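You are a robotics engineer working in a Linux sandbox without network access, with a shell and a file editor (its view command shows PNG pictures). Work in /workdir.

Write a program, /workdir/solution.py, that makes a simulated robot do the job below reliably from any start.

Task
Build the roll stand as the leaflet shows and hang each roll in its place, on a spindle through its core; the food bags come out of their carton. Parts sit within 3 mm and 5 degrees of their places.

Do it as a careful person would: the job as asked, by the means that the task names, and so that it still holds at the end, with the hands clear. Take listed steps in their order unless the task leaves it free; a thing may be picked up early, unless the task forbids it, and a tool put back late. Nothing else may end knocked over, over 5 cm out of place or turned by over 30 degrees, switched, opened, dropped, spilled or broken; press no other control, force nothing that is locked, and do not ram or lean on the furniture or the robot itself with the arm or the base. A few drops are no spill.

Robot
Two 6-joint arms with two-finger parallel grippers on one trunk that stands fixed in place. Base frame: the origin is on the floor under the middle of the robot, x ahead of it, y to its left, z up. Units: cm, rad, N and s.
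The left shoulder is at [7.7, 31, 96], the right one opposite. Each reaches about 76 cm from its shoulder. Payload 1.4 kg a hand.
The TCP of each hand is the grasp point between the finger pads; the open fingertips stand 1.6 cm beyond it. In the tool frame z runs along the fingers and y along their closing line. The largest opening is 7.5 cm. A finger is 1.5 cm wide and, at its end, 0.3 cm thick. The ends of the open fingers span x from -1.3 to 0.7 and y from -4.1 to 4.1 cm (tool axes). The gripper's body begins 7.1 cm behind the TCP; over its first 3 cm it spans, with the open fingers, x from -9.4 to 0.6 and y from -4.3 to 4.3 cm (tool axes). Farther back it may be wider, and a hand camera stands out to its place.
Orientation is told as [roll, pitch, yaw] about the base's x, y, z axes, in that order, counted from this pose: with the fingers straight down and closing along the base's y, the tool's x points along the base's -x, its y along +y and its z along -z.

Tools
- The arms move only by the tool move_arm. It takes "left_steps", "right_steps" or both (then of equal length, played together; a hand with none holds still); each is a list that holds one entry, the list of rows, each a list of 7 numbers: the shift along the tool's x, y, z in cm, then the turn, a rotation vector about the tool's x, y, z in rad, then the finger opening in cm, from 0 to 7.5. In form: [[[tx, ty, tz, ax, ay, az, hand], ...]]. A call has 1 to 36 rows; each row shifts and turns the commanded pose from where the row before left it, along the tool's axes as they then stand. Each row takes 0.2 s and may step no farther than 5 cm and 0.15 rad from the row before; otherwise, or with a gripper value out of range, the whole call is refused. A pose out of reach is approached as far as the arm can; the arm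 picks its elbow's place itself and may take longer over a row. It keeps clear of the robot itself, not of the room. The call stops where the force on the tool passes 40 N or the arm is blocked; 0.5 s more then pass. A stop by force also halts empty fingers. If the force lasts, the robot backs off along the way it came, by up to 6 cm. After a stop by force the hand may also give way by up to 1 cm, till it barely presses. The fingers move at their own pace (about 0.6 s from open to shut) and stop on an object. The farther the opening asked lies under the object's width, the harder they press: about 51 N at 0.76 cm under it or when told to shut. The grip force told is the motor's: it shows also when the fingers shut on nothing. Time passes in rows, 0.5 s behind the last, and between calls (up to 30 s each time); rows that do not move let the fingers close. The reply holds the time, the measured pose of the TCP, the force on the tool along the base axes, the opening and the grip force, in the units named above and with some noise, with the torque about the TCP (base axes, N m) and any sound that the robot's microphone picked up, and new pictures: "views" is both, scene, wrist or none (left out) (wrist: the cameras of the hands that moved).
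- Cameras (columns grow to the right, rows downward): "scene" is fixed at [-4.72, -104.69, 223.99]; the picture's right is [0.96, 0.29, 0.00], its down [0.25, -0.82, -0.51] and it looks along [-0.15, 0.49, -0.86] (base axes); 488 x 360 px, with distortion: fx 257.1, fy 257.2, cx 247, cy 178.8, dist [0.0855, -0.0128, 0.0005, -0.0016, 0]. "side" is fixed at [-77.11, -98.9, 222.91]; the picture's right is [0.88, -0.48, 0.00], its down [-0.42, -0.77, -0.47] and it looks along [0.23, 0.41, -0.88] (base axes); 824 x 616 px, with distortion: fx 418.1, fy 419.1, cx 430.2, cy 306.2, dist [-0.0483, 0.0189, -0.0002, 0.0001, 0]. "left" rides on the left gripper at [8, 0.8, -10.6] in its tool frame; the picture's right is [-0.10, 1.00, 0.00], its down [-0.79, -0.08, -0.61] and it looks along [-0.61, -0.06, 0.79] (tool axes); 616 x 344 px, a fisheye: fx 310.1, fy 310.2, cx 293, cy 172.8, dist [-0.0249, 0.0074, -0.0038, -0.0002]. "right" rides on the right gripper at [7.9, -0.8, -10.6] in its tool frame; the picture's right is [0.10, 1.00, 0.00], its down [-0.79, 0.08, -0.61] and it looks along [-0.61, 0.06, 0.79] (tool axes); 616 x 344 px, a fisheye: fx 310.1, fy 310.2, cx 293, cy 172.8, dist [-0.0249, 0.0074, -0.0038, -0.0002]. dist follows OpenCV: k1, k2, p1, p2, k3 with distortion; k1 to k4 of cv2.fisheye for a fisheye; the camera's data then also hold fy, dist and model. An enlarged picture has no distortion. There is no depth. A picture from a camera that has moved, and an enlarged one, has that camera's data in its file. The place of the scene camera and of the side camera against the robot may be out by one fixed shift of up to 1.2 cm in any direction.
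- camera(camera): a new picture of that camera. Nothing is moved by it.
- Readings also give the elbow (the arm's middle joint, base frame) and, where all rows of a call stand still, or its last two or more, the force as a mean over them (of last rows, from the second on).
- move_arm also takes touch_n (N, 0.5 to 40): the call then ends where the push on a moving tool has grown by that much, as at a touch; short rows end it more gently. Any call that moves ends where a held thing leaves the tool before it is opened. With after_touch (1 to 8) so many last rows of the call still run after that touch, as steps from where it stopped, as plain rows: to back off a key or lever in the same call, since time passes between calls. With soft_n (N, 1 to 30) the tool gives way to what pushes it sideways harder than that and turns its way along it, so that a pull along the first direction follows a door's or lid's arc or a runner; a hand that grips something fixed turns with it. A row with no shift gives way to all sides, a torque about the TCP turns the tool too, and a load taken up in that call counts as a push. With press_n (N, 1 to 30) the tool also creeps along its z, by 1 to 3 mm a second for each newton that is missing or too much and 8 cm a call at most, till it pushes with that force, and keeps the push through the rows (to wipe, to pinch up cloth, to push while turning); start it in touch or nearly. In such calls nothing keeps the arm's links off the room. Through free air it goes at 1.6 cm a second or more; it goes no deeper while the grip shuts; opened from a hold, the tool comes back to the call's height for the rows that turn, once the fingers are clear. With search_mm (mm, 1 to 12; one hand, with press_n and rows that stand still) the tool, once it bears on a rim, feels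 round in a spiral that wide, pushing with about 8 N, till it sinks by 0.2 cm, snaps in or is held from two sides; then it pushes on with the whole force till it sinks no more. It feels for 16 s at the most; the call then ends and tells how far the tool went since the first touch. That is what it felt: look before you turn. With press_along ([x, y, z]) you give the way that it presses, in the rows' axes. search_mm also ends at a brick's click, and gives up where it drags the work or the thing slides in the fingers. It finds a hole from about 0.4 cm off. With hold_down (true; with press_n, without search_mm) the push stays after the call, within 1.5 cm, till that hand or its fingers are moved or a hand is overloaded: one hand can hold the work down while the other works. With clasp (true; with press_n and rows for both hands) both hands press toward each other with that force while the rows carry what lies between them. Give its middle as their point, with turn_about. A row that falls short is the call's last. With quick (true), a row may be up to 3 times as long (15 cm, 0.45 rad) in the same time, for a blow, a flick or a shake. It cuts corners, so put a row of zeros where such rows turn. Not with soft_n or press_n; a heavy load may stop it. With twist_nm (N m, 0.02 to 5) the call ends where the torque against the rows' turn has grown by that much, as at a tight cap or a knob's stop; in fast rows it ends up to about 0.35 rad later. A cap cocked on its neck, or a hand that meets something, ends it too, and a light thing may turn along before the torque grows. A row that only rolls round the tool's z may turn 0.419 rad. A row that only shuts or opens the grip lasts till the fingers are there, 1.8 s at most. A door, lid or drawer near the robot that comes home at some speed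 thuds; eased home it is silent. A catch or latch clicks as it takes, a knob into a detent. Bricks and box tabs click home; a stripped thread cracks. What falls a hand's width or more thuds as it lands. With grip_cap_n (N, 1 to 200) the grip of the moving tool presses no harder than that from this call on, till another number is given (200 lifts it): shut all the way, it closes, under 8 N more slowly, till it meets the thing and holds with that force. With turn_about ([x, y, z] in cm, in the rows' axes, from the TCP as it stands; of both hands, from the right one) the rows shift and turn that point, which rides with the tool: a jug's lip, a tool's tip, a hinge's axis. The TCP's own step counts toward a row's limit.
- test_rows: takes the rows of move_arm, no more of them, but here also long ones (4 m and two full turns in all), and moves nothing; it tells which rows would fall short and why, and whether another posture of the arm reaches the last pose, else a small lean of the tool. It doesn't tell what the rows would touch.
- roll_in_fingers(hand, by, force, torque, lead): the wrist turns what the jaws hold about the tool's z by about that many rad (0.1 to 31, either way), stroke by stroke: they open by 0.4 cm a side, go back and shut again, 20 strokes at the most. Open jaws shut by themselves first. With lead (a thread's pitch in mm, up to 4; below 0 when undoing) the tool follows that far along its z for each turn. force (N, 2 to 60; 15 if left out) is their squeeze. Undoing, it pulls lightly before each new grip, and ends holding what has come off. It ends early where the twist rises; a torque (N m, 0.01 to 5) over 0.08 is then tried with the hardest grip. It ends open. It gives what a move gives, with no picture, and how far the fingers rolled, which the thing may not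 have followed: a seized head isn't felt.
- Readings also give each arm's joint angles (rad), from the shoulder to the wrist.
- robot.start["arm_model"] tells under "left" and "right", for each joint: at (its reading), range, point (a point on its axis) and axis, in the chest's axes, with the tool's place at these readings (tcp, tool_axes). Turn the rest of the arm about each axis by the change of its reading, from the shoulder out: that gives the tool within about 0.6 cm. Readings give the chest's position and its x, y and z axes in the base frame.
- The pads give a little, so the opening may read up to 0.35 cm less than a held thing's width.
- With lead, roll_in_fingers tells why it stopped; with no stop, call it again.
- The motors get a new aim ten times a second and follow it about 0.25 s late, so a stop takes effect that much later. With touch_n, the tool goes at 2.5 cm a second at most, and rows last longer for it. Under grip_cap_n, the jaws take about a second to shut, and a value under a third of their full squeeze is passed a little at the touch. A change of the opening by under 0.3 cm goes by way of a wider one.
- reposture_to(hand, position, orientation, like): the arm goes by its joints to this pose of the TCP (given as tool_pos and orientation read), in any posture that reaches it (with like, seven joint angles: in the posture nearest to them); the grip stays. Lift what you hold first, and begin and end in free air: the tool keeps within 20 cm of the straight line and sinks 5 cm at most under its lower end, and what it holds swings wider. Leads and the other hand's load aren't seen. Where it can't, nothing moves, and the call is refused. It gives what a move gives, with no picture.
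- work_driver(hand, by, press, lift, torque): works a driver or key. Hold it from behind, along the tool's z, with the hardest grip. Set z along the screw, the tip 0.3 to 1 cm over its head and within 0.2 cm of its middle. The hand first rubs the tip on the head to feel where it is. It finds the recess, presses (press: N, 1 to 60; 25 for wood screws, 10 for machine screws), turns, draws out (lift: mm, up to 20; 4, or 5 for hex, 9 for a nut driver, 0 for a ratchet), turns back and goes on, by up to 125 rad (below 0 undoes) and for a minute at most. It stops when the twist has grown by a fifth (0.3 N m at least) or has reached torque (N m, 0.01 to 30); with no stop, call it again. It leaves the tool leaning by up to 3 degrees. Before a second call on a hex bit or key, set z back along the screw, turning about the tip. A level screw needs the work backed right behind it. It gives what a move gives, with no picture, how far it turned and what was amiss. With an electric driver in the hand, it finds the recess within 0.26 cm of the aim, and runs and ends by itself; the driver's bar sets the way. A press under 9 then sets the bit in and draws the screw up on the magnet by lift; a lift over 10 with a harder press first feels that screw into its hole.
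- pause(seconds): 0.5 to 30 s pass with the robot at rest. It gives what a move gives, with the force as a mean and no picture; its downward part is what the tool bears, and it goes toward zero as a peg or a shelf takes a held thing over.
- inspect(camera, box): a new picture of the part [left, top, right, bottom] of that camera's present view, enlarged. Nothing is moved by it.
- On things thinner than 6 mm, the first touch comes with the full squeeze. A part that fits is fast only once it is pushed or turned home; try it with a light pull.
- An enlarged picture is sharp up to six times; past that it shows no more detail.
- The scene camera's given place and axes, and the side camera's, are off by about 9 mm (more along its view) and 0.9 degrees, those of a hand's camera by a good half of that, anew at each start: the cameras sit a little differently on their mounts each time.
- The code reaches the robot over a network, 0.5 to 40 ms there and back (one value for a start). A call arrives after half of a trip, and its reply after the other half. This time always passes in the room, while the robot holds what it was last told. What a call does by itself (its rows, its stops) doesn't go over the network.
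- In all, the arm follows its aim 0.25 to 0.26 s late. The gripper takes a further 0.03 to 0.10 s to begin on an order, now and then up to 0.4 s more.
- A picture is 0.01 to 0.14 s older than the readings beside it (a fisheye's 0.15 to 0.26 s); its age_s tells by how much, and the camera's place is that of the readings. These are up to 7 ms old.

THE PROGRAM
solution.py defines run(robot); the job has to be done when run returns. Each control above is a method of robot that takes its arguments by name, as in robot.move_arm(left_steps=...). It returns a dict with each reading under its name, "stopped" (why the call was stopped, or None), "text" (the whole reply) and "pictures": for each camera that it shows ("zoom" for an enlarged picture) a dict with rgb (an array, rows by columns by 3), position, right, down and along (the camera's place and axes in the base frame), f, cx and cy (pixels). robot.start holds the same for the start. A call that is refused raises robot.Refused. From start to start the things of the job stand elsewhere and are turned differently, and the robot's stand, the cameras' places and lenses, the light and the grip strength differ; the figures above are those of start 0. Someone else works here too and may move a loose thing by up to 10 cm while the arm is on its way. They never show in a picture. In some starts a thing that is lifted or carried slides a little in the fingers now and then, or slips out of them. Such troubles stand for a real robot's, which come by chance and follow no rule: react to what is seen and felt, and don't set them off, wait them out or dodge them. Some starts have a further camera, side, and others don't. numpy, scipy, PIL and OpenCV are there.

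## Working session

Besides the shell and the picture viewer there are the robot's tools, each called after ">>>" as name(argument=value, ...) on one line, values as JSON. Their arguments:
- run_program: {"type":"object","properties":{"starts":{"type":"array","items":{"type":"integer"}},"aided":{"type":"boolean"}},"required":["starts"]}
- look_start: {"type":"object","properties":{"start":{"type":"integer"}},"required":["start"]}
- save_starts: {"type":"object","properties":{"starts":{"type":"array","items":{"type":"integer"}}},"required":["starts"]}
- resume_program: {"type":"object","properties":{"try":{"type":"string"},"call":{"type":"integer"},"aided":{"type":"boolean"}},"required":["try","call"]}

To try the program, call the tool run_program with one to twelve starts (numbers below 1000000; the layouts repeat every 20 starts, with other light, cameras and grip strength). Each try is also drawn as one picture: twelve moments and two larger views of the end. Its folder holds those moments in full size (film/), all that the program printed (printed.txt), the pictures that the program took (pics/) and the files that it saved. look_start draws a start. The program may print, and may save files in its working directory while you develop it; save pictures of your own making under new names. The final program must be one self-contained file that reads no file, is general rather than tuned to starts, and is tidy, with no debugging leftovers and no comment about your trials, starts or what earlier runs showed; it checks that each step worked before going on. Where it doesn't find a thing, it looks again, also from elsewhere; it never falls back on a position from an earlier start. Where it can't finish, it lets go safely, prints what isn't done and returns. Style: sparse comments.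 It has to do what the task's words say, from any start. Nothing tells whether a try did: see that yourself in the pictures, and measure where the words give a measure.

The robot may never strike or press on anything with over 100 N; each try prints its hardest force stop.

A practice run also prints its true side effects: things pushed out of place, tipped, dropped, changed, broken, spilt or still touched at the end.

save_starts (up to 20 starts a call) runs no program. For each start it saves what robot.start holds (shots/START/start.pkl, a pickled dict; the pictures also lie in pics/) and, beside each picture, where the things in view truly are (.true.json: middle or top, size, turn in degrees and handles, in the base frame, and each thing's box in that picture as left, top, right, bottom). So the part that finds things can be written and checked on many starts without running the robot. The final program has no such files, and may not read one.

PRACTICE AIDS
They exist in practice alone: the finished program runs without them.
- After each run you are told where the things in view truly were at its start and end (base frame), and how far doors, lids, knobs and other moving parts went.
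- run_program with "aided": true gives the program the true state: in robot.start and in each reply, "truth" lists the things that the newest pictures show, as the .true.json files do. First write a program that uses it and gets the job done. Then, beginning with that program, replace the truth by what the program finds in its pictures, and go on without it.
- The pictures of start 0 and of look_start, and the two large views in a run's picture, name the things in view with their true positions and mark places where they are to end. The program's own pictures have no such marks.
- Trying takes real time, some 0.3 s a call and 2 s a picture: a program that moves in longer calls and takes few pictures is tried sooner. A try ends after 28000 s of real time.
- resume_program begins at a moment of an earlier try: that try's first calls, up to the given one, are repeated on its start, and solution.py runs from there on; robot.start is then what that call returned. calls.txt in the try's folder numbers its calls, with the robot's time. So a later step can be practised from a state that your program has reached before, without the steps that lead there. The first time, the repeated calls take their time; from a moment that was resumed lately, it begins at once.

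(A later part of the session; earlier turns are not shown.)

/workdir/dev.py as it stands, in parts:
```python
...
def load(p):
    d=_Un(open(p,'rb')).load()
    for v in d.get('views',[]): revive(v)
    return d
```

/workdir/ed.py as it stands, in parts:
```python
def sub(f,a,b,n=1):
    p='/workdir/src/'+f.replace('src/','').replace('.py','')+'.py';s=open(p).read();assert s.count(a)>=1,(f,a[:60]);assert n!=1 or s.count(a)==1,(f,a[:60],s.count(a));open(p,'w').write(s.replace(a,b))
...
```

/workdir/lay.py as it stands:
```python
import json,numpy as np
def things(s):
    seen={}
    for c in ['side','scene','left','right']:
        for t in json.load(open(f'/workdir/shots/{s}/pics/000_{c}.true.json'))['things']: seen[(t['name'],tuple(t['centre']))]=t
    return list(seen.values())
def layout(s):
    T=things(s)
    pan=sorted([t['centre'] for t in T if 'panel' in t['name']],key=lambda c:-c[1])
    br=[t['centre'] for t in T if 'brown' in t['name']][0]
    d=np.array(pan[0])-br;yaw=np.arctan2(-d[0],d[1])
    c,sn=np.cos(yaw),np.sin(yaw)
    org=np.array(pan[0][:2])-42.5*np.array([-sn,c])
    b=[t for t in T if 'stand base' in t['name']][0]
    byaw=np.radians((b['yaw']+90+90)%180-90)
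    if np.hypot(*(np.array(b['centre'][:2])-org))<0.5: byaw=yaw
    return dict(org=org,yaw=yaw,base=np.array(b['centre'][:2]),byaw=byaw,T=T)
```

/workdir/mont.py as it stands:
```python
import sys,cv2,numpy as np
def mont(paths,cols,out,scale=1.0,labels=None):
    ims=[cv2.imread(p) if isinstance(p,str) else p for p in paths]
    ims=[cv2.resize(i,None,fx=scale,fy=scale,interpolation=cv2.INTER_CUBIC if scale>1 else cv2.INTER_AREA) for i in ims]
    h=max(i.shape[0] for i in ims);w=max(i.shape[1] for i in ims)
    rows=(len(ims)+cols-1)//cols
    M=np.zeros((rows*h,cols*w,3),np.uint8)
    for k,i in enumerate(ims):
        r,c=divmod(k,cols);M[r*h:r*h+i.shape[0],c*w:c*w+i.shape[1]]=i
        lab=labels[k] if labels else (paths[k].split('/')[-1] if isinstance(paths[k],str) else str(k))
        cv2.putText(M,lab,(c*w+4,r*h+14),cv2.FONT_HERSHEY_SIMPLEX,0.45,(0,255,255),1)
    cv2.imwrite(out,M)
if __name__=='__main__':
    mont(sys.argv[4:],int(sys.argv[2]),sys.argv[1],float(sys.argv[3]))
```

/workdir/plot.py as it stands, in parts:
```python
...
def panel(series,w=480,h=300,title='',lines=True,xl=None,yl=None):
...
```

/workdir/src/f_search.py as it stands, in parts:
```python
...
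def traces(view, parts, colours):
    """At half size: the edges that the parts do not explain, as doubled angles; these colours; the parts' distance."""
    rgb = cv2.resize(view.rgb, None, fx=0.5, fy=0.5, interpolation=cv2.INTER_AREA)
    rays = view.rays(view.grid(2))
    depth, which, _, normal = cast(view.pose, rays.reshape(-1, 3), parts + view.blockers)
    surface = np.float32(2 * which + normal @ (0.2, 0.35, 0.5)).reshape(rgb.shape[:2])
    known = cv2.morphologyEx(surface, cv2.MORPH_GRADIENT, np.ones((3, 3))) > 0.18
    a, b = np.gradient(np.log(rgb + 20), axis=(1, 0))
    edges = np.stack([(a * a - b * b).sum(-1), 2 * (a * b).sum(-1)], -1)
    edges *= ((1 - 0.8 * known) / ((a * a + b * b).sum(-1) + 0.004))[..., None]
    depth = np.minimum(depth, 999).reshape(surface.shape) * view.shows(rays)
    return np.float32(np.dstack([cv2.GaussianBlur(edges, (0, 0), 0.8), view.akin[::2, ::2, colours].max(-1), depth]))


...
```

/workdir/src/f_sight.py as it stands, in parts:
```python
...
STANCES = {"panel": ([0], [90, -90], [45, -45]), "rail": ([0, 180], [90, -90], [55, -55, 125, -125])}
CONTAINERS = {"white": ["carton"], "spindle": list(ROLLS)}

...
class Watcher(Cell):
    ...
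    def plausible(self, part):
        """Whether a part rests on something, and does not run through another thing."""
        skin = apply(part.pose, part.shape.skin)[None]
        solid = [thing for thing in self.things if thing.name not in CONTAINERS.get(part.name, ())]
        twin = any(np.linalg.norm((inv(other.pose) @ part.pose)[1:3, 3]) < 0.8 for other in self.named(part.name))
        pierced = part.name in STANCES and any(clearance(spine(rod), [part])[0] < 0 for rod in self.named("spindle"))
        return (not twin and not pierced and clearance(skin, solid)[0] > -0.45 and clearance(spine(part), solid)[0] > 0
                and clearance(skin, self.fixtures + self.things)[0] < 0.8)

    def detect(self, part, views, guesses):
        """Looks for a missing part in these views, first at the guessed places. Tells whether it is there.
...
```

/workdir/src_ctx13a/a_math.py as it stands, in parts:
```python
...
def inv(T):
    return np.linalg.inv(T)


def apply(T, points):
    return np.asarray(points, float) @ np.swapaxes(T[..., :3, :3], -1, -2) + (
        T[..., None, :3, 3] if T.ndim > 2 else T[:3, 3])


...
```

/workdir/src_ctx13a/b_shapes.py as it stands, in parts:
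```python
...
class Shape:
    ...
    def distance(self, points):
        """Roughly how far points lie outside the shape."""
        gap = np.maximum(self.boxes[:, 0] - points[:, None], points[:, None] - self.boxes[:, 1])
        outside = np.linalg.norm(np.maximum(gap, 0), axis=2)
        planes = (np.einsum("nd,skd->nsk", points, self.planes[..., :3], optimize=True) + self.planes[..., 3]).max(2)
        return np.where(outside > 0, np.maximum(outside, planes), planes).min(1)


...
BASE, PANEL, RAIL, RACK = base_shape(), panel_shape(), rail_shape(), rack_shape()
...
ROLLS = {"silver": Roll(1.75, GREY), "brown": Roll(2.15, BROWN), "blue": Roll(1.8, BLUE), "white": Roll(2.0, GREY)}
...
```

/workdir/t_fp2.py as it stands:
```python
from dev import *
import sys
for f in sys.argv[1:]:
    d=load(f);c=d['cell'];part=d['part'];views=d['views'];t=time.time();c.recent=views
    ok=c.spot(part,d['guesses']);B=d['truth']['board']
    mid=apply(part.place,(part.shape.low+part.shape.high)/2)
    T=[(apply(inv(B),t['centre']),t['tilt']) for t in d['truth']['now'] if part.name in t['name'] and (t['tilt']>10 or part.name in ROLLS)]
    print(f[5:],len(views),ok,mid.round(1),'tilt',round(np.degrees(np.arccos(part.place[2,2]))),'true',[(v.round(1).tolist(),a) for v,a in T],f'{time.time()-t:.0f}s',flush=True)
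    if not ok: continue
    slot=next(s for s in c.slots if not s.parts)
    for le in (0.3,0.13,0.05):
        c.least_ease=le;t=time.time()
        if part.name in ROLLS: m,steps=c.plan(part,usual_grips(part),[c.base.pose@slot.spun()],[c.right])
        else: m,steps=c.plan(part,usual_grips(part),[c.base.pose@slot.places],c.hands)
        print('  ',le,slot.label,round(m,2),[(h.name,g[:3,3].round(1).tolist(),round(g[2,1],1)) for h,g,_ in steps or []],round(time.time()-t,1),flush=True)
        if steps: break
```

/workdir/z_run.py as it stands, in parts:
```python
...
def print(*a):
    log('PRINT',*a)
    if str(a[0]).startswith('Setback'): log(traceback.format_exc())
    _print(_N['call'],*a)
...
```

```bash
cd /workdir && cat src/e_cell.py | sed -n 1,252p
```

```text
# ---------------------------------------------------------------- moving

FAR, SAFE_X = 7.5, -12.0
JOINT_LEVERS = np.array([45, 50, 35, 25, 22, 15])


def clearance(points, parts, radius=0.0, far=FAR):
    """For each set of balls of this radius, how far it stays from the parts, up to far."""
    gaps = np.full(len(points), far + radius)
    low, high = points.min(1) - gaps[:, None], points.max(1) + gaps[:, None]
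    for part in parts:
        pose, shape = part.pose, part.shape
        corners = apply(pose, box(*np.c_[shape.low, shape.high].ravel()))
        rows = np.flatnonzero(((low < corners.max(0)) & (high > corners.min(0))).all(1))
        local = apply(inv(pose), points[rows])
        row, k = np.nonzero(np.maximum(shape.low - local, local - shape.high).max(2) < gaps[rows, None])
        for some in np.array_split(np.arange(len(row)), len(row) // 5000 + 1):
            np.minimum.at(gaps, rows[row[some]], shape.distance(local[row[some], k[some]]))
    return gaps - radius


class Cell:
    """The robot among the things that it knows of."""

    def __init__(self, robot):
        self.robot = robot
        self.hands = self.left, self.right = [Hand(name, robot.start) for name in ("left", "right")]
        self.board, self.trunk = Part("board", BOARD, np.eye(4)), Part("trunk", TRUNK, np.eye(4))
        shapes = {"rack": RACK, "chocks": CHOCKS, "leaflet": LEAFLET, "table": TABLE, "wall": WALL}
        self.fixtures = [self.board, self.trunk] + [Part(*item, np.eye(4), self.board) for item in shapes.items()]
        self.things, self.missing = [], []

    def other(self, hand):
        return self.left if hand is self.right else self.right

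    def limbs(self, *hands):
        """The parts of these arms, and what they carry."""
        return [p for hand in hands for p in hand.body + hand.arm + [t for t in self.things if t.rides(hand)]]

    def still(self):
        return self.fixtures + [t for t in self.things if not any(t.rides(hand) for hand in self.hands)]

    def call(self, control, **arguments):
        reply = getattr(self.robot, control)(**arguments)
        for hand in self.hands:
            hand.read(reply)
        return reply

    def send(self, hand, poses, **options):
        """Commands these poses in turn. Returns None, or why the arm did not get through them."""
        if apart(hand.command, poses[0], 30) > 4.4:
            poses = np.concatenate([line(hand.command, poses[0])[1:-1], poses])
        for some in np.array_split(poses, -(-len(poses) // 36)):
            steps = offset(np.concatenate([hand.command[None], some[:-1]]), some)
            rows = np.c_[steps, np.full(len(steps), hand.opening)].tolist()
            reply = self.call("move_arm", **{hand.name + "_steps": [rows]}, **options)
            hand.command = some[-1]
            if reply["stopped"] or "as far as the arm can" in reply["text"]:
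                hand.command = hand.reading
                return reply["stopped"] or "out of reach"
        return None

    def follow(self, hand, path, pace, free=True, **options):
        """Goes along joint angles. In free air, what the arm falls short by is added to later commands."""
        stopped = self.send(hand, hand.rows(path, pace), **options)
        if free and not stopped:
            hand.lag = np.clip(hand.lag + 0.7 * (path[-1] - hand.q), -0.06, 0.06)
        self.check_hold(hand)
        return stopped

    def check_hold(self, hand):
        if hand.held and hand.width < 0.5 * hand.girth:
            part, hand.held = hand.held, None
            self.forget(part)
            raise Trouble(f"the {part.name} slipped out of the {hand.name} hand")

    def forget(self, part):
        """The part, and what goes with it, is no longer where it was thought to be."""
        part.put(part.pose, self.board)
        lost = [part] + [thing for thing in self.things if thing.rides(part) and thing is not part]
        self.things = [thing for thing in self.things if thing not in lost]
        self.missing += lost

    def contents(self, part):
        return [thing for thing in self.things if thing.holder is part]

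    def reframe(self, rod, pose):
        """Gives a round part other axes, and leaves it and its contents where they are."""
        inside = [(thing, thing.pose) for thing in self.contents(rod)]
        rod.doubt = carried(rod.doubt, inv(rod.pose) @ pose)
        rod.put(pose, rod.holder)
        for thing, kept in inside:
            thing.put(kept, rod)

    def relax(self, hand):
        """Stops pressing on whatever the hand touches."""
        self.follow(hand, np.array([hand.q] * 2), 1.0, free=False)

    def slide(self, hand, *targets, pace=1.5, **options):
        """Goes along straight lines."""
        return self.follow(hand, hand.way_to(*targets), pace, **options)

    def settle(self, hand, target, within=0.15, lever=10.0, way=-Z, goes=5):
        """Goes to a pose in free air till the readings agree. Each go has a run-up, so that friction acts alike."""
        (goal, before), room = hand.solve(np.array([target, along(-way) @ target]))
        before = goal + np.copysign(np.maximum(abs(before - goal), hand.FRICTION), before - goal) * (room[1] > 0.01)
        for attempt in range(goes):
            if apart(hand.pose, target, lever) < within * 1.15 ** attempt:
                return
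            stopped = self.follow(hand, np.vstack([hand.way_to(hand.pose_at(before)), goal]), 0.8)
            if stopped:
                raise Trouble(f"the {hand.name} hand was stopped: {stopped}")

    def jaws(self, hand, opening, **options):
        hand.opening = float(np.clip(opening, 0, OPEN))
        self.send(hand, np.array([hand.command] * 3), **options)

    def skin(self, hand):
        """Points all over the gripper and its load, in the tool's axes."""
        loads = [apply(inv(hand.pose) @ t.pose, t.shape.skin) for t in self.things if t.rides(hand)]
        return np.vstack([finger_skin(hand.width), BODY_SKIN] + loads)

    def gaps(self, hand, q, skin=None, parts=None, far=FAR):
        """For each row of joint angles, how far arm and skin stay from the parts, up to far."""
        skin = self.skin(hand) if skin is None else skin
        parts = self.still() + self.limbs(self.other(hand)) if parts is None else parts
        bones = clearance(hand.bones(q), [part for part in parts if part is not self.trunk], ARM_RADIUS, far)
        return np.minimum(clearance(apply(hand.pose_at(q), skin), parts, far=far), bones)

    def overhang(self, poses):
        """How far these poses are from the part of the table on which a falling thing would stay."""
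        return np.maximum(SAFE_X - (inv(self.board.pose) @ poses)[..., 0, 3], 0)

    def level(self, hand):
        """Whether something lies loose in the hand's load, so that it must not tilt."""
        return bool(hand.held and self.contents(hand.held))

    def levelled(self, hand, poses):
        """These tool poses, turned as little as will do for a load that must not tilt."""
        if not self.level(hand):
            return poses
        axis = (poses @ hand.held.place)[:, :3, 0]
        tilt = np.einsum("ni,nij->nj", unit(np.cross(Z, axis)) * np.arcsin(axis[:, 2:]), poses[:, :3, :3])
        return nudge(poses, np.c_[0 * tilt, tilt])

    def route(self, hand, goal, margin):
        """A free path of joint angles to the goal, or None. It keeps the margin but for near its ends."""
        ends = np.array([hand.q, hand.solve(goal)[0]])
        slack = np.minimum(self.gaps(hand, ends) - 0.3, margin)
        share = np.clip(RANDOM.uniform(-0.4, 1.4, (160, 1)), 0, 1)
        between = hand.pose_at(ends[0] + share * (ends[1] - ends[0]) + RANDOM.normal(0, 0.12, (160, 6)))
        aside = RANDOM.uniform((-18, -16, -4), (10, 16, 24), (160, 3)) * RANDOM.uniform(0.2, 1, (160, 1))
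        q, room = hand.solve(along(aside) @ self.levelled(hand, between))
        nodes = np.vstack([ends, q[room > 0.02]])
        if hand.held:
            overhang = self.overhang(hand.pose_at(nodes) @ hand.held.place)
            nodes = nodes[overhang < overhang[:2].max() + 1 + 8 * max(2 - margin, 0)]

        def leg(a, b):
            path = np.linspace(a, b, int(np.linalg.norm((b - a) * JOINT_LEVERS) / 1.8) + 2)
            if self.level(hand):
                path, room = hand.solve(self.levelled(hand, hand.pose_at(path)))
                if (room[1:-1] < 0).any() or abs(np.diff(path, axis=0)).max() > 0.3:
                    return None
                path[[0, -1]] = a, b
            away = np.linalg.norm((path[:, None] - ends) * JOINT_LEVERS, axis=2)
            need = np.minimum((slack + 0.1 * away).min(1), margin)
            return path if (self.gaps(hand, path, far=margin + 0.1) >= need).all() else None

        legs = {(0, 1): leg(*ends)}
        if legs[0, 1] is not None:
            return legs[0, 1]
        nodes = np.vstack([ends, nodes[2:][self.gaps(hand, nodes[2:], far=margin + 0.1) > margin]])
        cost = cdist(nodes * JOINT_LEVERS, nodes * JOINT_LEVERS) + 4
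        while len(legs) < 120:
            before = dijkstra(cost, indices=0, return_predecessors=True)[1]
            if before[1] < 0:
                break
            way = [1]
            while way[0]:
                way.insert(0, before[way[0]])
            for a, b in zip(way, way[1:]):
                if (a, b) not in legs:
                    legs[a, b] = leg(nodes[a], nodes[b])
                if legs[a, b] is None:
                    cost[a, b] = cost[b, a] = 0
                    near = np.linalg.norm((nodes[:, None] - nodes[[a, b]]) * JOINT_LEVERS, axis=2) < 10
                    cost[np.ix_(*near.T)] *= 1.3
                    break
            else:
                return np.vstack([legs[pair] for pair in zip(way, way[1:])])
        return None

    def rise(self, hand, margin):
        """Takes the hand straight up out of a tight place, if that way is free."""
        poses = raised(hand.pose, np.arange(15.0))
        q, room = hand.solve(poses)
        gaps = self.gaps(hand, q, far=margin + 0.1)
        free = np.logical_and.accumulate((gaps > min(gaps[0], 0.7) - 0.35) & (room > min(room[0], 0) - 0.02))
        best = np.argmax(np.where(free, gaps, -np.inf))
        if gaps[best] > gaps[0] + 0.3:
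            self.slide(hand, poses[best], touch_n=30)

    def go(self, hand, goal):
        if hand.reaches(goal) < -0.01:
            raise Trouble(f"the {hand.name} hand cannot reach its goal")
        self.make_room(hand, goal[None])
        self.travel(hand, goal)

    def travel(self, hand, goal):
        """Goes to a pose around whatever is in the way. A spindle, held by its end, may droop."""
        margin = 4.0 if hand.held and hand.held.shape is SPINDLE else 2.5
        for share in (1.0, 0.8, 0.5, 0.3):
            path = self.route(hand, goal, margin * share)
            if path is not None:
                stopped = self.follow(hand, path, 2.0 if self.level(hand) else 2.6 if hand.held else 3.6)
                if stopped:
                    raise Trouble(f"the {hand.name} hand was stopped: {stopped}")
                return
            self.rise(hand, margin)
            if not self.other(hand).held:
                self.park(self.other(hand))
        raise Trouble(f"no free way for the {hand.name} hand")

    def make_room(self, hand, poses, least=0.8):
        """Parks the other hand if it is near these poses. With a load it only shifts, and only if it is this near."""
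        other = self.other(hand)
        gap = self.gaps(hand, hand.solve(poses)[0], parts=self.limbs(other)).min()
        if gap < 7 and not other.held:
            self.park(other)
        elif gap < least:
            spots = along(RANDOM.uniform((-20, -30, 0), (10, 30, 20), (300, 3))) @ other.pose
            q, room = other.solve(spots)
            parts = self.still() + self.limbs(hand) + [part for pose in poses for part in hand.ghost(pose)]
            toil = 0.04 * apart(other.pose, spots) + 0.2 * self.overhang(spots) + 99 * (room < 0.05)
            self.travel(other, spots[np.argmax(self.gaps(other, q, parts=parts) - toil)])

    def park(self, hand):
        y, yaw, lean = grid(np.arange(26, 50, 4.0), (-0.4, 0, 0.4), (0, 0.25))
        poses = flat_pose(26, hand.side * y, 104, yaw) @ turn(Y, -lean) @ FINGERS_DOWN
        q, room = hand.solve(poses)
        goal = poses[np.argmax(np.minimum(self.gaps(hand, q), 5) + 0.1 * y - abs(yaw) - lean - 99 * (room < 0.04))]
        if apart(hand.pose, goal) < 3:
            return
        for margin in (3.0, 2.0, 1.5, 1.0):
            path = self.route(hand, goal, margin)
            if path is not None and not self.follow(hand, path, 3.0):
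                return
            self.rise(hand, 3.0)
        raise Trouble(f"the {hand.name} hand cannot get out of the way")
```

```bash
cd /workdir && grep -il "left the\|leaves\|slipped" runs/*/log.txt | head -40; grep -h "slipped" runs/02[4-9]*/printed.txt runs/031*/printed.txt | sort | uniq -c; cat t_det4.py
```

```text
runs/021_start4/log.txt
runs/023_start5/log.txt
runs/023_start8/log.txt
runs/025_start35/log.txt
runs/025_start53/log.txt
runs/028_start138/log.txt
runs/030_start1/log.txt
runs/030_start11/log.txt
runs/030_start13/log.txt
runs/030_start16/log.txt
runs/030_start3/log.txt
runs/030_start6/log.txt
runs/030_start8/log.txt
runs/030_start9/log.txt
runs/032_start232/log.txt
runs/032_start233/log.txt
runs/032_start234/log.txt
runs/032_start235/log.txt
runs/032_start236/log.txt
runs/032_start237/log.txt
runs/032_start238/log.txt
runs/032_start239/log.txt
runs/032_start240/log.txt
runs/032_start241/log.txt
runs/032_start243/log.txt
runs/032_start246/log.txt
      1 259 Setback: the spindle slipped out of the left hand.
      1 444 Setback: the blue slipped out of the right hand.
      1 45 Setback: the panel slipped out of the left hand.
      1 Setback: the silver slipped out of the right hand.
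from dev import *
import sys
TR={'8':([5.78,4.58,2.2],[90,0,-4]),'13':([8.26,20.09,2.72],[85,0,10]),'6':([7.41,30.67,2.76],[90,-1,-3]),'9':([9.71,24.6,2.92],[91,8,16]),'16':([14.23,8.91,2.19],[92,5,23])}
ims=[]
for f in sys.argv[1:]:
    d=load(f);c=d['cell'];part=d['part'];views=d['views'];s=f.split('start')[1].split('/')[0]
    P=along(np.array(TR[s][0]));P[:3,:3]=Rotation.from_euler('xyz',TR[s][1],degrees=True).as_matrix()
    part.holder=c.board;part.place=P;m=c.try_place(part,views,lying(part,FOUND+DROPPED))
    S=Search(PANEL,views,c.still(),c.board.pose)
    size=np.array([14,4.39,.5]);taper=panel_top(14)/panel_top(0)-1
    frame=shift(z=4.39)@turn(Y,-taper*4.39/14);bar=part.place@frame@turn(X,-np.pi/2)
    spot=np.array([[bar[0,3],bar[1,3],heading(bar)]]);rel=np.float32(S.heights)
    rest=S.resting(spot,size,rel)
    print(f[5:],len(views),'merit at truth %.2f'%m,c.plausible(part),part.place[:3,3],'score true',S.score(bar[None],size,taper),'rested',S.score(rest,size,taper),rest[0,2,3].round(1),bar[2,3].round(1),end=' ')
    L=S.likely(turn(X,[np.pi/2]),5)@frame@turn(X,-np.pi/2);print('best',S.score(L,size,taper))
    ims+=[draw(v,c.still()+[part],[part],sc=1) for v in views[:2]]
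cv2.imwrite('v/a.png',np.vstack([np.hstack(ims[k:k+2]) for k in range(0,len(ims),2)]))
```

```bash
cd /workdir && for r in 021_start4 023_start5 023_start8 025_start35 025_start53 028_start138; do echo == $r; grep -i -B2 -A1 "left the\|leaves\|slipped" runs/$r/log.txt | cut -c1-330 | head -8; done; grep -n -i "slip" runs/031_start207/*.txt | head -5; cat z_dev.py
```

```text
== 021_start4
c201 lift left 
c201 slide left (35.6,23.4,79.9|180,35,-177) {'touch_n': 30}
c202   !! slide the spindle slipped out of the left hand
c202   !! lift the spindle slipped out of the left hand
c202   !! load the spindle slipped out of the left hand
c202 Traceback (most recent call last):
--
    ~~~~~~~~~~~~~~~^^^^^^
== 023_start5
c211 line_up brown (-12.3,0,0.4|180,29,180) 26.10 
c211 go left (20,27,92.8|-154,26,128) 
c212    reply stopped in row 22 (left hand): the held thing left the tool; the commanded pose is now the measured one ['heard: thud', 'stopped in row 22 (left hand): the held thing left the tool; the commanded pose is now the measured one']
c212 forget spindle 
c212   !! go the spindle slipped out of the left hand
c212   !! line_up the spindle slipped out of the left hand
c212   !! thread the spindle slipped out of the left hand
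c212   !! load the spindle slipped out of the left hand
== 023_start8
c252 lift right 
c252 slide right (43,-28.8,80.1|180,23,179) {'touch_n': 30}
c253    reply stopped in row 4 (right hand): the held thing left the tool; the commanded pose is now the measured one ['stopped in row 4 (right hand): the held thing left the tool; the commanded pose is now the measured one']
c253 forget blue 
c253   !! slide the blue slipped out of the right hand
c253   !! lift the blue slipped out of the right hand
c253   !! load the blue slipped out of the right hand
c253 PRINT Setback: the blue slipped out of the right hand.
== 025_start35
c443 slide right (48.8,-25.9,79.9|-180,23,-178) {'touch_n': 30}
c444 forget blue 
c444   !! slide the blue slipped out of the right hand
c444   !! lift the blue slipped out of the right hand
c444   !! load the blue slipped out of the right hand
c444 PRINT Setback: the blue slipped out of the right hand.
c444 Traceback (most recent call last):
--
== 025_start53
c44 insert left right panel 
c44 go left (50,-9.3,86.7|-180,40,-179) 
c45    reply stopped in row 9 (left hand): the held thing left the tool; the commanded pose is now the measured one ['stopped in row 9 (left hand): the held thing left the tool; the commanded pose is now the measured one']
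c45 forget panel 
c45   !! go the panel slipped out of the left hand
c45   !! insert the panel slipped out of the left hand
c45   !! fill the panel slipped out of the left hand
c45 PRINT Setback: the panel slipped out of the left hand.
== 028_start138
c258 line_up brown (-12.3,0,0.4|180,35,180) 26.04 
c258 go left (45,24.3,91.9|128,23,66) 
c259    reply stopped in row 27 (left hand): the held thing left the tool; the commanded pose is now the measured one ['stopped in row 27 (left hand): the held thing left the tool; the commanded pose is now the measured one']
c259 forget spindle 
c259   !! go the spindle slipped out of the left hand
c259   !! line_up the spindle slipped out of the left hand
c259   !! thread the spindle slipped out of the left hand
c259   !! load the spindle slipped out of the left hand
runs/031_start207/printed.txt:1:Setback: the silver slipped out of the right hand.


# ================================================================ development only
import pickle, time, traceback, os
np.set_printoptions(precision=2, suppress=True, linewidth=200)
import warnings; warnings.filterwarnings('ignore')
_T0 = time.time(); _LOG = open("log.txt", "w"); _N = dict(call=0, look=0, t=0.0); _TRUTH = {}
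def log(*a):
    _LOG.write(' '.join([f"c{_N['call']}", *map(str, a)]) + '\n'); _LOG.flush()
def _v(v, n=2): return ','.join(f"{round(float(x), n) + 0:g}" for x in v)
def _fmt(T):
    return f"({_v(T[:3, 3], 1)}|{_v(np.degrees(Rotation.from_matrix(T[:3, :3]).as_euler('xyz')), 0)})"
def _d(d):
    return f"({_v(d[:3])}|{_v(np.degrees(d[3:]), 1)})"
class _Robot:
    def __init__(self, robot): self._r = robot; self.start = robot.start; self.Refused = robot.Refused
    def __getattr__(self, name):
        def f(**kw):
            r = getattr(self._r, name)(**kw); _N['call'] += 1; _N['t'] = r.get('t', _N['t'])
            if 'truth' in r:
                tr = r['truth']; _TRUTH['now'] = tr['things'] if isinstance(tr, dict) else tr
            for k, p in r.get('pictures', {}).items(): _N['pic_' + k] = p
            odd = [l for l in r['text'].split('\n') if not l.startswith(('left_', 'right_', 't:', 'chest', 'left joints', 'right joints')) and l.strip()]
            odd = [l for l in odd if not l.startswith('stops so far')]
            if name == 'move_arm' and (r['stopped'] or (odd and not r.get('pictures'))): log('   reply', r['stopped'], odd)
            return r
        return f
def _overlay(view, parts, wanted):
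    m = outline(view, parts, wanted); im = cv2.resize((255 * np.clip(view.rgb[..., ::-1] / 255, 0, 1) ** 0.7).astype(np.uint8), None, fx=1.5, fy=1.5, interpolation=cv2.INTER_CUBIC)
    if len(m['uv']):
        pl, me = edges_near(view, m, 4, 3); hit = ((np.abs(pl) < 1.3) & (me > 0.06)).any(1)
        for uv, h in zip(m['uv'], hit):
            cv2.circle(im, tuple(((uv + .5) * 24 - 8).astype(int)), 13, (0, 255, 0) if h else (0, 0, 255), -1, cv2.LINE_AA, 4)
    return im
class _Pick(pickle.Pickler):
    def persistent_id(self, o):
        if isinstance(o, _Robot): return 'robot'
        if isinstance(o, Shape):
            for k, v in _SHAPES.items():
                if v is o: return k
        if isinstance(o, type) and o.__name__ in globals() and globals()[o.__name__] is o and o.__module__ == Part.__module__: return 'class:' + o.__name__
    def reducer_override(self, o):
        if isinstance(o, View): return _blank, (View,), {k: (v.astype(np.uint8) if k == 'rgb' else v) for k, v in {**o.__dict__, 'rgb': o.rgb.clip(0, 255).round()}.items() if k not in ('colours', 'akin')}
        return NotImplemented
_blank = object.__new__
_SHAPES = {**{k: v for k, v in globals().items() if isinstance(v, Shape)}, **{'roll:' + k: v for k, v in ROLLS.items()}, **{f'finger:{k}': v for k, v in FINGERS.items()}}
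def dump(name, o):
    with open(name + '.pkl', 'wb') as f: _Pick(f).dump(o)
_fit_init = Fit.__init__
def _fit(self, views, parts, wanted, doubts, *a, **k):
    t = time.time(); _N['look'] += 1; n = _N['look']
    if KEEP: dump(f"fit{n:03d}", dict(views=views, parts=parts, wanted=wanted, doubts=doubts))
    _fit_init(self, views, parts, wanted, doubts, *a, **k)
    if any(m.name == 'camera' and m.holder is None for m in doubts): _N['look'] -= 1; return
    log(f" fit{n} {time.time() - t:.1f}s", *[f"{c}:{s:.2f}" for c, s in (self.support(wanted, v) for v in views)])
    for m, o in zip(self.movers, self.origins):
        ps = [p for p in wanted if p.rides(m)] if isinstance(m, Part) else []
        sup = ' '.join(f"{c}:{s:.2f}" for c, s in (self.support(ps), self.support(ps, across=True))) if ps else ''
        minor = isinstance(m, Part) and m.doubt is not None and np.allclose(doubts[m], loosened(m, m.doubt))
        log(f"    {'~' if minor else '*'}{m.name} {_d(offset(o, m.place))} sd {_d(np.sqrt(np.diag(self.doubt(m))))} {sup}")
    cv2.imwrite(f"fit{n:03d}.jpg", np.vstack([cv2.resize(i, (924, i.shape[0] * 924 // i.shape[1])) for i in (_overlay(v, parts, wanted) for v in views)]), [cv2.IMWRITE_JPEG_QUALITY, 85])
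Fit.__init__ = _fit
KEEP = True
def _trace(cls, *names):
    for name in names:
        def wrap_(f, name=name):
            def g(self, *a, **k):
                def show(x): return x.label if hasattr(x, 'label') else x.name if hasattr(x, 'name') else _fmt(x) if isinstance(x, np.ndarray) and x.shape == (4, 4) else f"{x:.2f}" if isinstance(x, float) else x if isinstance(x, (str, int, bool)) else '.'
                log(name, *map(show, a), {kk: show(v) for kk, v in k.items()} or '')
                try: r = f(self, *a, **k)
                except Trouble as e:
                    log('  !!', name, e); raise
                if name in ('settle', 'slide', 'go'):
                    h = a[0]; tg = [x for x in a[1:] if isinstance(x, np.ndarray)][-1]
                    log('    ->', r or '', 'off', _d(offset(tg, h.pose) @ block_diag(tg[:3, :3].T, tg[:3, :3].T)), 'F', _v(h.force, 0), 'w', h.width)
                elif name == 'jaws': log('    -> w', a[0].width)
                elif isinstance(r, (float, bool, str, int, np.bool_)): log('    ->', round(r, 2) if isinstance(r, float) else r, *([_fmt(a[0].place)] if name == 'try_place' else []))
                return r
            return g
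        if hasattr(cls, name): setattr(cls, name, wrap_(getattr(cls, name)))
_trace(Job,'go','park','calibrate','find_board','watch','slide','settle','jaws','find','scan','try_place','let_go','insert','align','fill','recheck','rise',
       'review','aim','lodge','take_bearings','lift','put_down','put_back','show','line_up','run_in','thread','centre','hang','unpack','move_carton','load','enter','audit','seek','sight','forget','locate')
_ex=Job.examine
def _exx(s,hands,doubts):
    r=_ex(s,hands,doubts)
    if any(isinstance(p.shape,Rod) for p in doubts):
        if s.base in doubts: log('    EXAM',bool(r),len(r.views) if r else '',*[f"{p.name} {(inv(s.base.pose)@p.pose)[1,3]:.2f} sd {np.sqrt(r.doubt(p)[0,0]) if r else 0:.2f}" for p in doubts if p is not s.base])
        else:
            a,b=doubts;log('    AIM',bool(r),len(r.views) if r else '','tip',_v(apply(inv(a.pose)@b.pose,[SPINDLE_HALF,0,0]),2),*([r.support([b]),'sd',_v(np.sqrt(np.diag(carried(r.doubt(b),shift(SPINDLE_HALF))))[:3],2)] if r else []))
    return r
Job.examine=_exx
```

```bash
cd /workdir && cat runs/025_start53/printed.txt | head -20; for s in 8 13 6 9 16 11 3 1; do echo $s $(ls runs/030_start$s | grep "det.*panel" | tr '\n' ' '); done; sed -n 66,100p src/f_sight.py; grep -n "PANEL =\|def panel_top\|RAIL =\|BASE =" -A6 src/b_shapes.py | head -70
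```

```text
45 Setback: the panel slipped out of the left hand.
81 Setback: the panel is not where it was.
114 Setback: the fingers met something on their way to the panel.
151 Setback: the panel is not where it was.
190 Setback: the panel is not where it was.
241 Setback: the fingers did not close on the panel.
280 Setback: the fingers did not close on the panel.
315 Setback: the fingers did not close on the panel.
317 Not done: right panel, left panel, rear rail, front rail, silver roll, brown roll, blue roll, white roll.
317 1958.4 3133
8 det052panel.pkl det055panel.pkl det058panel.pkl det061panel.pkl det064panel.pkl det067panel.pkl det070panel.pkl det104panel.pkl det107panel.pkl det111panel.pkl
13 det053panel.pkl det056panel.pkl det060panel.pkl det063panel.pkl det066panel.pkl det069panel.pkl det072panel.pkl det075panel.pkl det078panel.pkl det123panel.pkl det126panel.pkl
6 det053panel.pkl det056panel.pkl det060panel.pkl det063panel.pkl det066panel.pkl det069panel.pkl det072panel.pkl det075panel.pkl det078panel.pkl det081panel.pkl det084panel.pkl det122panel.pkl det125panel.pkl det128panel.pkl det131panel.pkl det134panel.pkl det137panel.pkl det140panel.pkl det143panel.pkl
9 det051panel.pkl det054panel.pkl det058panel.pkl det061panel.pkl det064panel.pkl det067panel.pkl det070panel.pkl det073panel.pkl det076panel.pkl det079panel.pkl det082panel.pkl det122panel.pkl det125panel.pkl det129panel.pkl
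16 det052panel.pkl det055panel.pkl det059panel.pkl det092panel.pkl
11 det050panel.pkl det053panel.pkl det057panel.pkl
3 det054panel.pkl det057panel.pkl det061panel.pkl det064panel.pkl det067panel.pkl det070panel.pkl det073panel.pkl det110panel.pkl
1 det051panel.pkl det054panel.pkl det058panel.pkl det061panel.pkl det064panel.pkl det067panel.pkl det070panel.pkl det073panel.pkl det076panel.pkl det079panel.pkl det082panel.pkl det103panel.pkl det106panel.pkl det110panel.pkl det113panel.pkl det116panel.pkl det119panel.pkl det122panel.pkl det125panel.pkl det128panel.pkl det131panel.pkl det134panel.pkl det137panel.pkl det140panel.pkl det143panel.pkl det146panel.pkl det149panel.pkl det152panel.pkl det155panel.pkl det158panel.pkl
def likeness(part, views, parts):
    """How far the pixels that should show a part have its colour, up to 1. White is told from silver by its light."""
    colours, lights = [np.zeros(1)], [np.zeros(1)]
    for view in views:
        uv = view.grid(4).reshape(-1, 2)
        uv = uv[cast(view.pose, view.rays(uv), [part])[1] == 0]
        uv = uv[cast(view.pose, view.rays(uv), [part] + parts + view.blockers)[1] == 0]
        colours.append(sample(view.colours, uv) @ (AKIN[part.shape.colours].max(0) > 0.55))
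        green = view.rgb[view.colours[..., GREEN] > 0.7]
        if len(green) > 500:
            lights.append(sample(view.rgb, uv)[:, 1] / np.percentile(green[:, 1], 70))
    white = np.clip((np.percentile(np.concatenate(lights), 30) - 0.9) / 0.35, 0, 1)
    return min(1, np.concatenate(colours).mean() / 0.5) * {"white": white, "silver": 1 - white}.get(part.name, 1)


class Watcher(Cell):
    """Finds the things, and keeps track of them and of the hands."""

    def __init__(self, robot):
        super().__init__(robot)
        self.recent = []

    def forget(self, part):
        super().forget(part)
        self.recent = []

    def parts(self):
        return self.still() + self.limbs(*self.hands)

    def named(self, name):
        return [thing for thing in self.things if thing.name == name]

    def shoot(self, *hands, balance=False):
        rows = {hand.name + "_steps": [[[0.0] * 6 + [hand.opening]]] for hand in hands}
        pictures = self.call("move_arm", views="wrist", **rows)["pictures"]
122:def panel_top(x):
123-    return 8.78 + 0.2157 * x
124-
125-
126-def panel_shape():
127-    slots = sorted([(x, 0.46, z) for x, z in zip((-RAIL_X, RAIL_X), RAIL_SEATS)]
128-                   + [(x, 0.7, z) for x, z in zip(SPINDLE_X, SPINDLE_SEATS)])
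```

```bash
cd /workdir && cat > t_det5.py <<'E'
from dev import *
import sys
ims=[]
for f in sys.argv[1:]:
    s,n=f.split('/');d=load(f'runs/030_start{s}/det{n}panel.pkl');c=d['cell'];part=d['part'];views=d['views'];t=time.time()
    ok=c.detect(part,views,d['guesses']);B=d['truth']['board']
    mid=apply(part.place,(part.shape.low+part.shape.high)/2)
    T=[(apply(inv(B),t['centre']),t['tilt']) for t in d['truth']['now'] if 'panel' in t['name'] and (t['tilt']>10)]
    good=ok and T and np.linalg.norm(T[0][0]-mid)<1
    print(f,len(views),'GOOD' if good else 'FALSE' if ok else 'none',mid.round(1),'tilt',round(np.degrees(np.arccos(part.place[2,2]))),'true',[(v.round(1).tolist(),a) for v,a in T],f'{time.time()-t:.0f}s',flush=True)
E
(python3 t_det5.py 8/061 8/070 13/066 13/078 6/066 6/084 1/082 > a.out &) ; python3 t_det5.py 9/064 9/082 16/059 11/057 3/064 3/073 1/064; sleep 5; cat a.out
```

```text
9/064 3 none [  0.2 -11.2  12. ] tilt 1 true [([11.2, 19.2, 2.5], 91)] 30s
9/082 8 none [  0.2 -11.2  12. ] tilt 1 true [([11.2, 19.2, 2.5], 91)] 45s
16/059 3 GOOD [16.6  3.5  2. ] tilt 92 true [([16.6, 3.4, 1.9], 92)] 25s
11/057 3 FALSE [ 6.6 10.6  8.5] tilt 1 true [] 6s
3/064 4 none [  0.1 -11.8  12.3] tilt 2 true [([11.2, 11.6, 4.7], 44)] 33s
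3/073 7 GOOD [11.1 11.7  5. ] tilt 48 true [([11.2, 11.6, 4.7], 44)] 48s
1/064 5 none [  0.1 -11.7  12.4] tilt 1 true [([9.7, 40.3, 6.4], 46)] 35s
8/061 4 none [  0.1 -12.   12.6] tilt 2 true [([5.8, -0.7, 2.1], 90)] 35s
8/070 7 GOOD [ 5.8 -0.6  2. ] tilt 90 true [([5.8, -0.7, 2.1], 90)] 32s
13/066 5 none [  0.3 -11.8  12.5] tilt 2 true [([9.2, 14.3, 3.2], 85)] 43s
13/078 9 GOOD [ 9.1 14.3  3.1] tilt 86 true [([9.2, 14.3, 3.2], 85)] 49s
6/066 4 none [  0.2 -11.6  12.4] tilt 1 true [([7.3, 24.6, 2.9], 90)] 37s
```

```bash
cd /workdir; cat a.out; ps aux | grep python | head -5
```

```text
8/061 4 none [  0.1 -12.   12.6] tilt 2 true [([5.8, -0.7, 2.1], 90)] 35s
8/070 7 GOOD [ 5.8 -0.6  2. ] tilt 90 true [([5.8, -0.7, 2.1], 90)] 32s
13/066 5 none [  0.3 -11.8  12.5] tilt 2 true [([9.2, 14.3, 3.2], 85)] 43s
13/078 9 GOOD [ 9.1 14.3  3.1] tilt 86 true [([9.2, 14.3, 3.2], 85)] 49s
6/066 4 none [  0.2 -11.6  12.4] tilt 1 true [([7.3, 24.6, 2.9], 90)] 37s
6/084 8 none [  0.2 -11.6  12.4] tilt 1 true [([7.3, 24.6, 2.9], 90)] 34s
1/082 11 none [  0.1 -11.7  12.4] tilt 1 true [([9.7, 40.3, 6.4], 46)] 34s
agent    16167  0.0  0.0   4320  2700 ?        S    13:49   0:00 grep python
```

```bash
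cd /workdir && sed -i 's/for v in views\[:2\]\]/for v in sorted(views,key=lambda v:-v.shows(apply(inv(v.pose)@part.pose,PANEL.skin)).mean())[:2]]/' t_det4.py && python3 t_det4.py runs/030_start6/det084panel.pkl runs/030_start9/det082panel.pkl runs/030_start6/det143panel.pkl
```

```text
030_start6/det084panel.pkl 8 merit at truth 0.65 True [ 7.47 30.45  3.11] score true [0.21] rested [0.36] 2.0 3.0 best [0.96 0.92 0.92 0.88 0.82]
030_start9/det082panel.pkl 8 merit at truth 0.89 False [ 9.83 24.83  2.72] score true [1.67] rested [1.28] 2.1 2.6 best [1.49 1.18 1.14 1.04 1.02]
030_start6/det143panel.pkl 6 merit at truth 0.78 True [ 7.3  30.49  2.91] score true [0.84] rested [0.53] 2.0 2.9 best [0.94 0.86 0.86 0.84 0.83]
```

View /workdir/v/a.png

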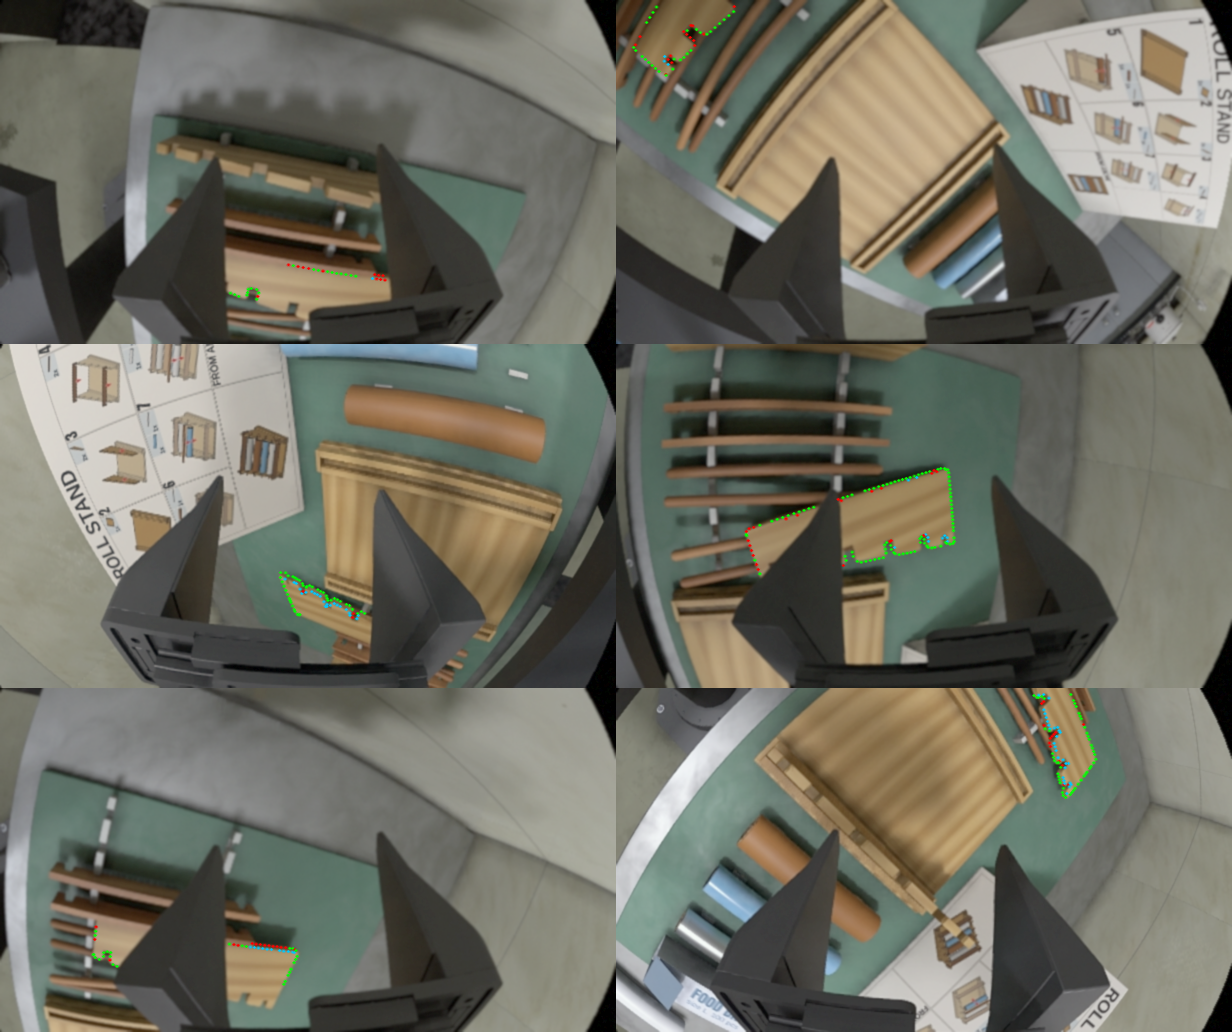

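```bash
cd /workdir && cat > e.py <<'E'
from ed import *
f='src/f_sight.py'
sub(f,'''CONTAINERS = {"white": ["carton"], "spindle": list(ROLLS)}''','''# What a part may lie in, or may have knocked aside as it fell.
OVERLAPS = {"white": ["carton"], "spindle": list(ROLLS), "panel": ["spindle"]}''')
sub(f,"CONTAINERS.get","OVERLAPS.get")
sub(f,"pierced = part.name in STANCES and any(","pierced = part.shape is RAIL and any(")
f='src/f_search.py'
sub(f,'''    return np.float32(np.dstack([cv2.GaussianBlur(edges, (0, 0), 0.8), view.akin[::2, ::2, colours].max(-1), depth]))''',
'''    alike = np.array([part.shape.colours == colours for part in parts + view.blockers] + [False])[which]
    colour = view.akin[::2, ::2, colours].max(-1) * (1 - 0.3 * alike.reshape(surface.shape))
    return np.float32(np.dstack([cv2.GaussianBlur(edges, (0, 0), 0.8), colour, depth]))''')
sub(f,'''"""At half size: the edges that the parts do not explain, as doubled angles; these colours; the parts' distance."""''','''"""At half size: the edges (as doubled angles) and these colours that the parts do not explain; their distance."""''')
E
python3 e.py; grep -n "colours" src/b_shapes.py src/c_vision.py | head -30; grep -n "def cast" -A28 src/c_vision.py src/b_shapes.py | head -50; grep -n CONTAINERS src/*.py
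```

```text
src/b_shapes.py:33:        self.colours = np.array([colour for _, colour in solids])
src/b_shapes.py:62:        """For the rays that hit: their indices, distances, colours and face normals."""
src/b_shapes.py:73:        return index, near[rows, solid], self.colours[solid], self.planes[solid, face[rows, solid], :3]
src/c_vision.py:46:    """The gains of R, G and B that bring the picture's colours nearest to the known ones."""
src/c_vision.py:71:        self.colours = np.concatenate([odds * (1 - dark), dark], -1).astype(np.float32)
src/c_vision.py:72:        self.akin = self.colours @ AKIN.T
src/c_vision.py:150:    bright = np.array([DARK not in part.shape.colours for part in parts])[owner, None]
src/c_vision.py:113:def cast(eye, rays, parts):
src/c_vision.py-114-    """For rays from a camera at pose eye: the distance, part, colour and normal of what each meets."""
src/c_vision.py-115-    depth, which = np.full(len(rays), np.inf), np.full(len(rays), -1)
src/c_vision.py-116-    colour, normal = np.full(len(rays), OTHER), np.tile(Z, (len(rays), 1))
src/c_vision.py-117-    for k, part in enumerate(parts):
src/c_vision.py-118-        pose = part.pose
src/c_vision.py-119-        M = inv(pose) @ eye
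src/c_vision.py-120-        index, t, c, n = part.shape.cast(M[:3, 3], rays @ M[:3, :3].T)
src/c_vision.py-121-        nearer = t < depth[index]
src/c_vision.py-122-        index = index[nearer]
src/c_vision.py-123-        depth[index], which[index], colour[index], normal[index] = t[nearer], k, c[nearer], n[nearer] @ pose[:3, :3].T
src/c_vision.py-124-    return depth, which, colour, normal
src/c_vision.py-125-
src/c_vision.py-126-
src/c_vision.py-127-def in_sight(eye, points, parts):
src/c_vision.py-128-    """Which points, given in the camera's axes, nothing hides."""
src/c_vision.py-129-    return cast(eye, unit(points), parts)[0] > np.linalg.norm(points, axis=1) - 1.0
src/c_vision.py-130-
src/c_vision.py-131-
src/c_vision.py-132-def outline(view, parts, wanted):
src/c_vision.py-133-    """The marks of the wanted parts that should show as clean edges, and what lies to each side of them."""
src/c_vision.py-134-    eye, found, parts = view.pose, [], parts + view.blockers
src/c_vision.py-135-    for k, part in enumerate(parts):
src/c_vision.py-136-        if part in wanted:
src/c_vision.py-137-            M = inv(eye) @ part.pose
src/c_vision.py-138-            points, tangents = part.shape.marks(inv(M)[:3, 3])
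src/c_vision.py-139-            found.append(np.c_[apply(M, points), tangents @ M[:3, :3].T, np.full(len(points), k), tangents[:, 0]])
src/c_vision.py-140-    found = np.vstack(found)
src/c_vision.py-141-    found = found[view.shows(found[:, :3], 6)]
--
src/b_shapes.py:61:    def cast(self, eye, rays):
src/b_shapes.py-62-        """For the rays that hit: their indices, distances, colours and face normals."""
src/b_shapes.py-63-        with np.errstate(divide="ignore", invalid="ignore"):
src/b_shapes.py-64-            t = (np.array([self.low, self.high]) - eye)[:, None] / rays
src/b_shapes.py-65-            index = np.flatnonzero((t.min(0).max(1) < t.max(0).min(1)) & (t.max(0).min(1) > 0))
src/b_shapes.py-66-            rate = np.einsum("nd,skd->nsk", rays[index], self.planes[..., :3], optimize=True)
src/b_shapes.py-67-            t = -(self.planes[..., :3] @ eye + self.planes[..., 3]) / rate
src/b_shapes.py-68-        enter = np.where(rate < 0, t, -np.inf)
src/b_shapes.py-69-        face, near = enter.argmax(2), enter.max(2)
src/b_shapes.py-70-        near[(near > np.where(rate >= 0, t, np.inf).min(2)) | (near < 0)] = np.inf
src/b_shapes.py-71-        solid = near.argmin(1)
src/b_shapes.py-72-        rows = np.arange(len(index))
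src/b_shapes.py-73-        return index, near[rows, solid], self.colours[solid], self.planes[solid, face[rows, solid], :3]
src/b_shapes.py-74-
src/b_shapes.py-75-    def distance(self, points):
src/b_shapes.py-76-        """Roughly how far points lie outside the shape."""
src/b_shapes.py-77-        gap = np.maximum(self.boxes[:, 0] - points[:, None], points[:, None] - self.boxes[:, 1])
src/b_shapes.py-78-        outside = np.linalg.norm(np.maximum(gap, 0), axis=2)
src/b_shapes.py-79-        planes = (np.einsum("nd,skd->nsk", points, self.planes[..., :3], optimize=True) + self.planes[..., 3]).max(2)
src/b_shapes.py-80-        return np.where(outside > 0, np.maximum(outside, planes), planes).min(1)
```

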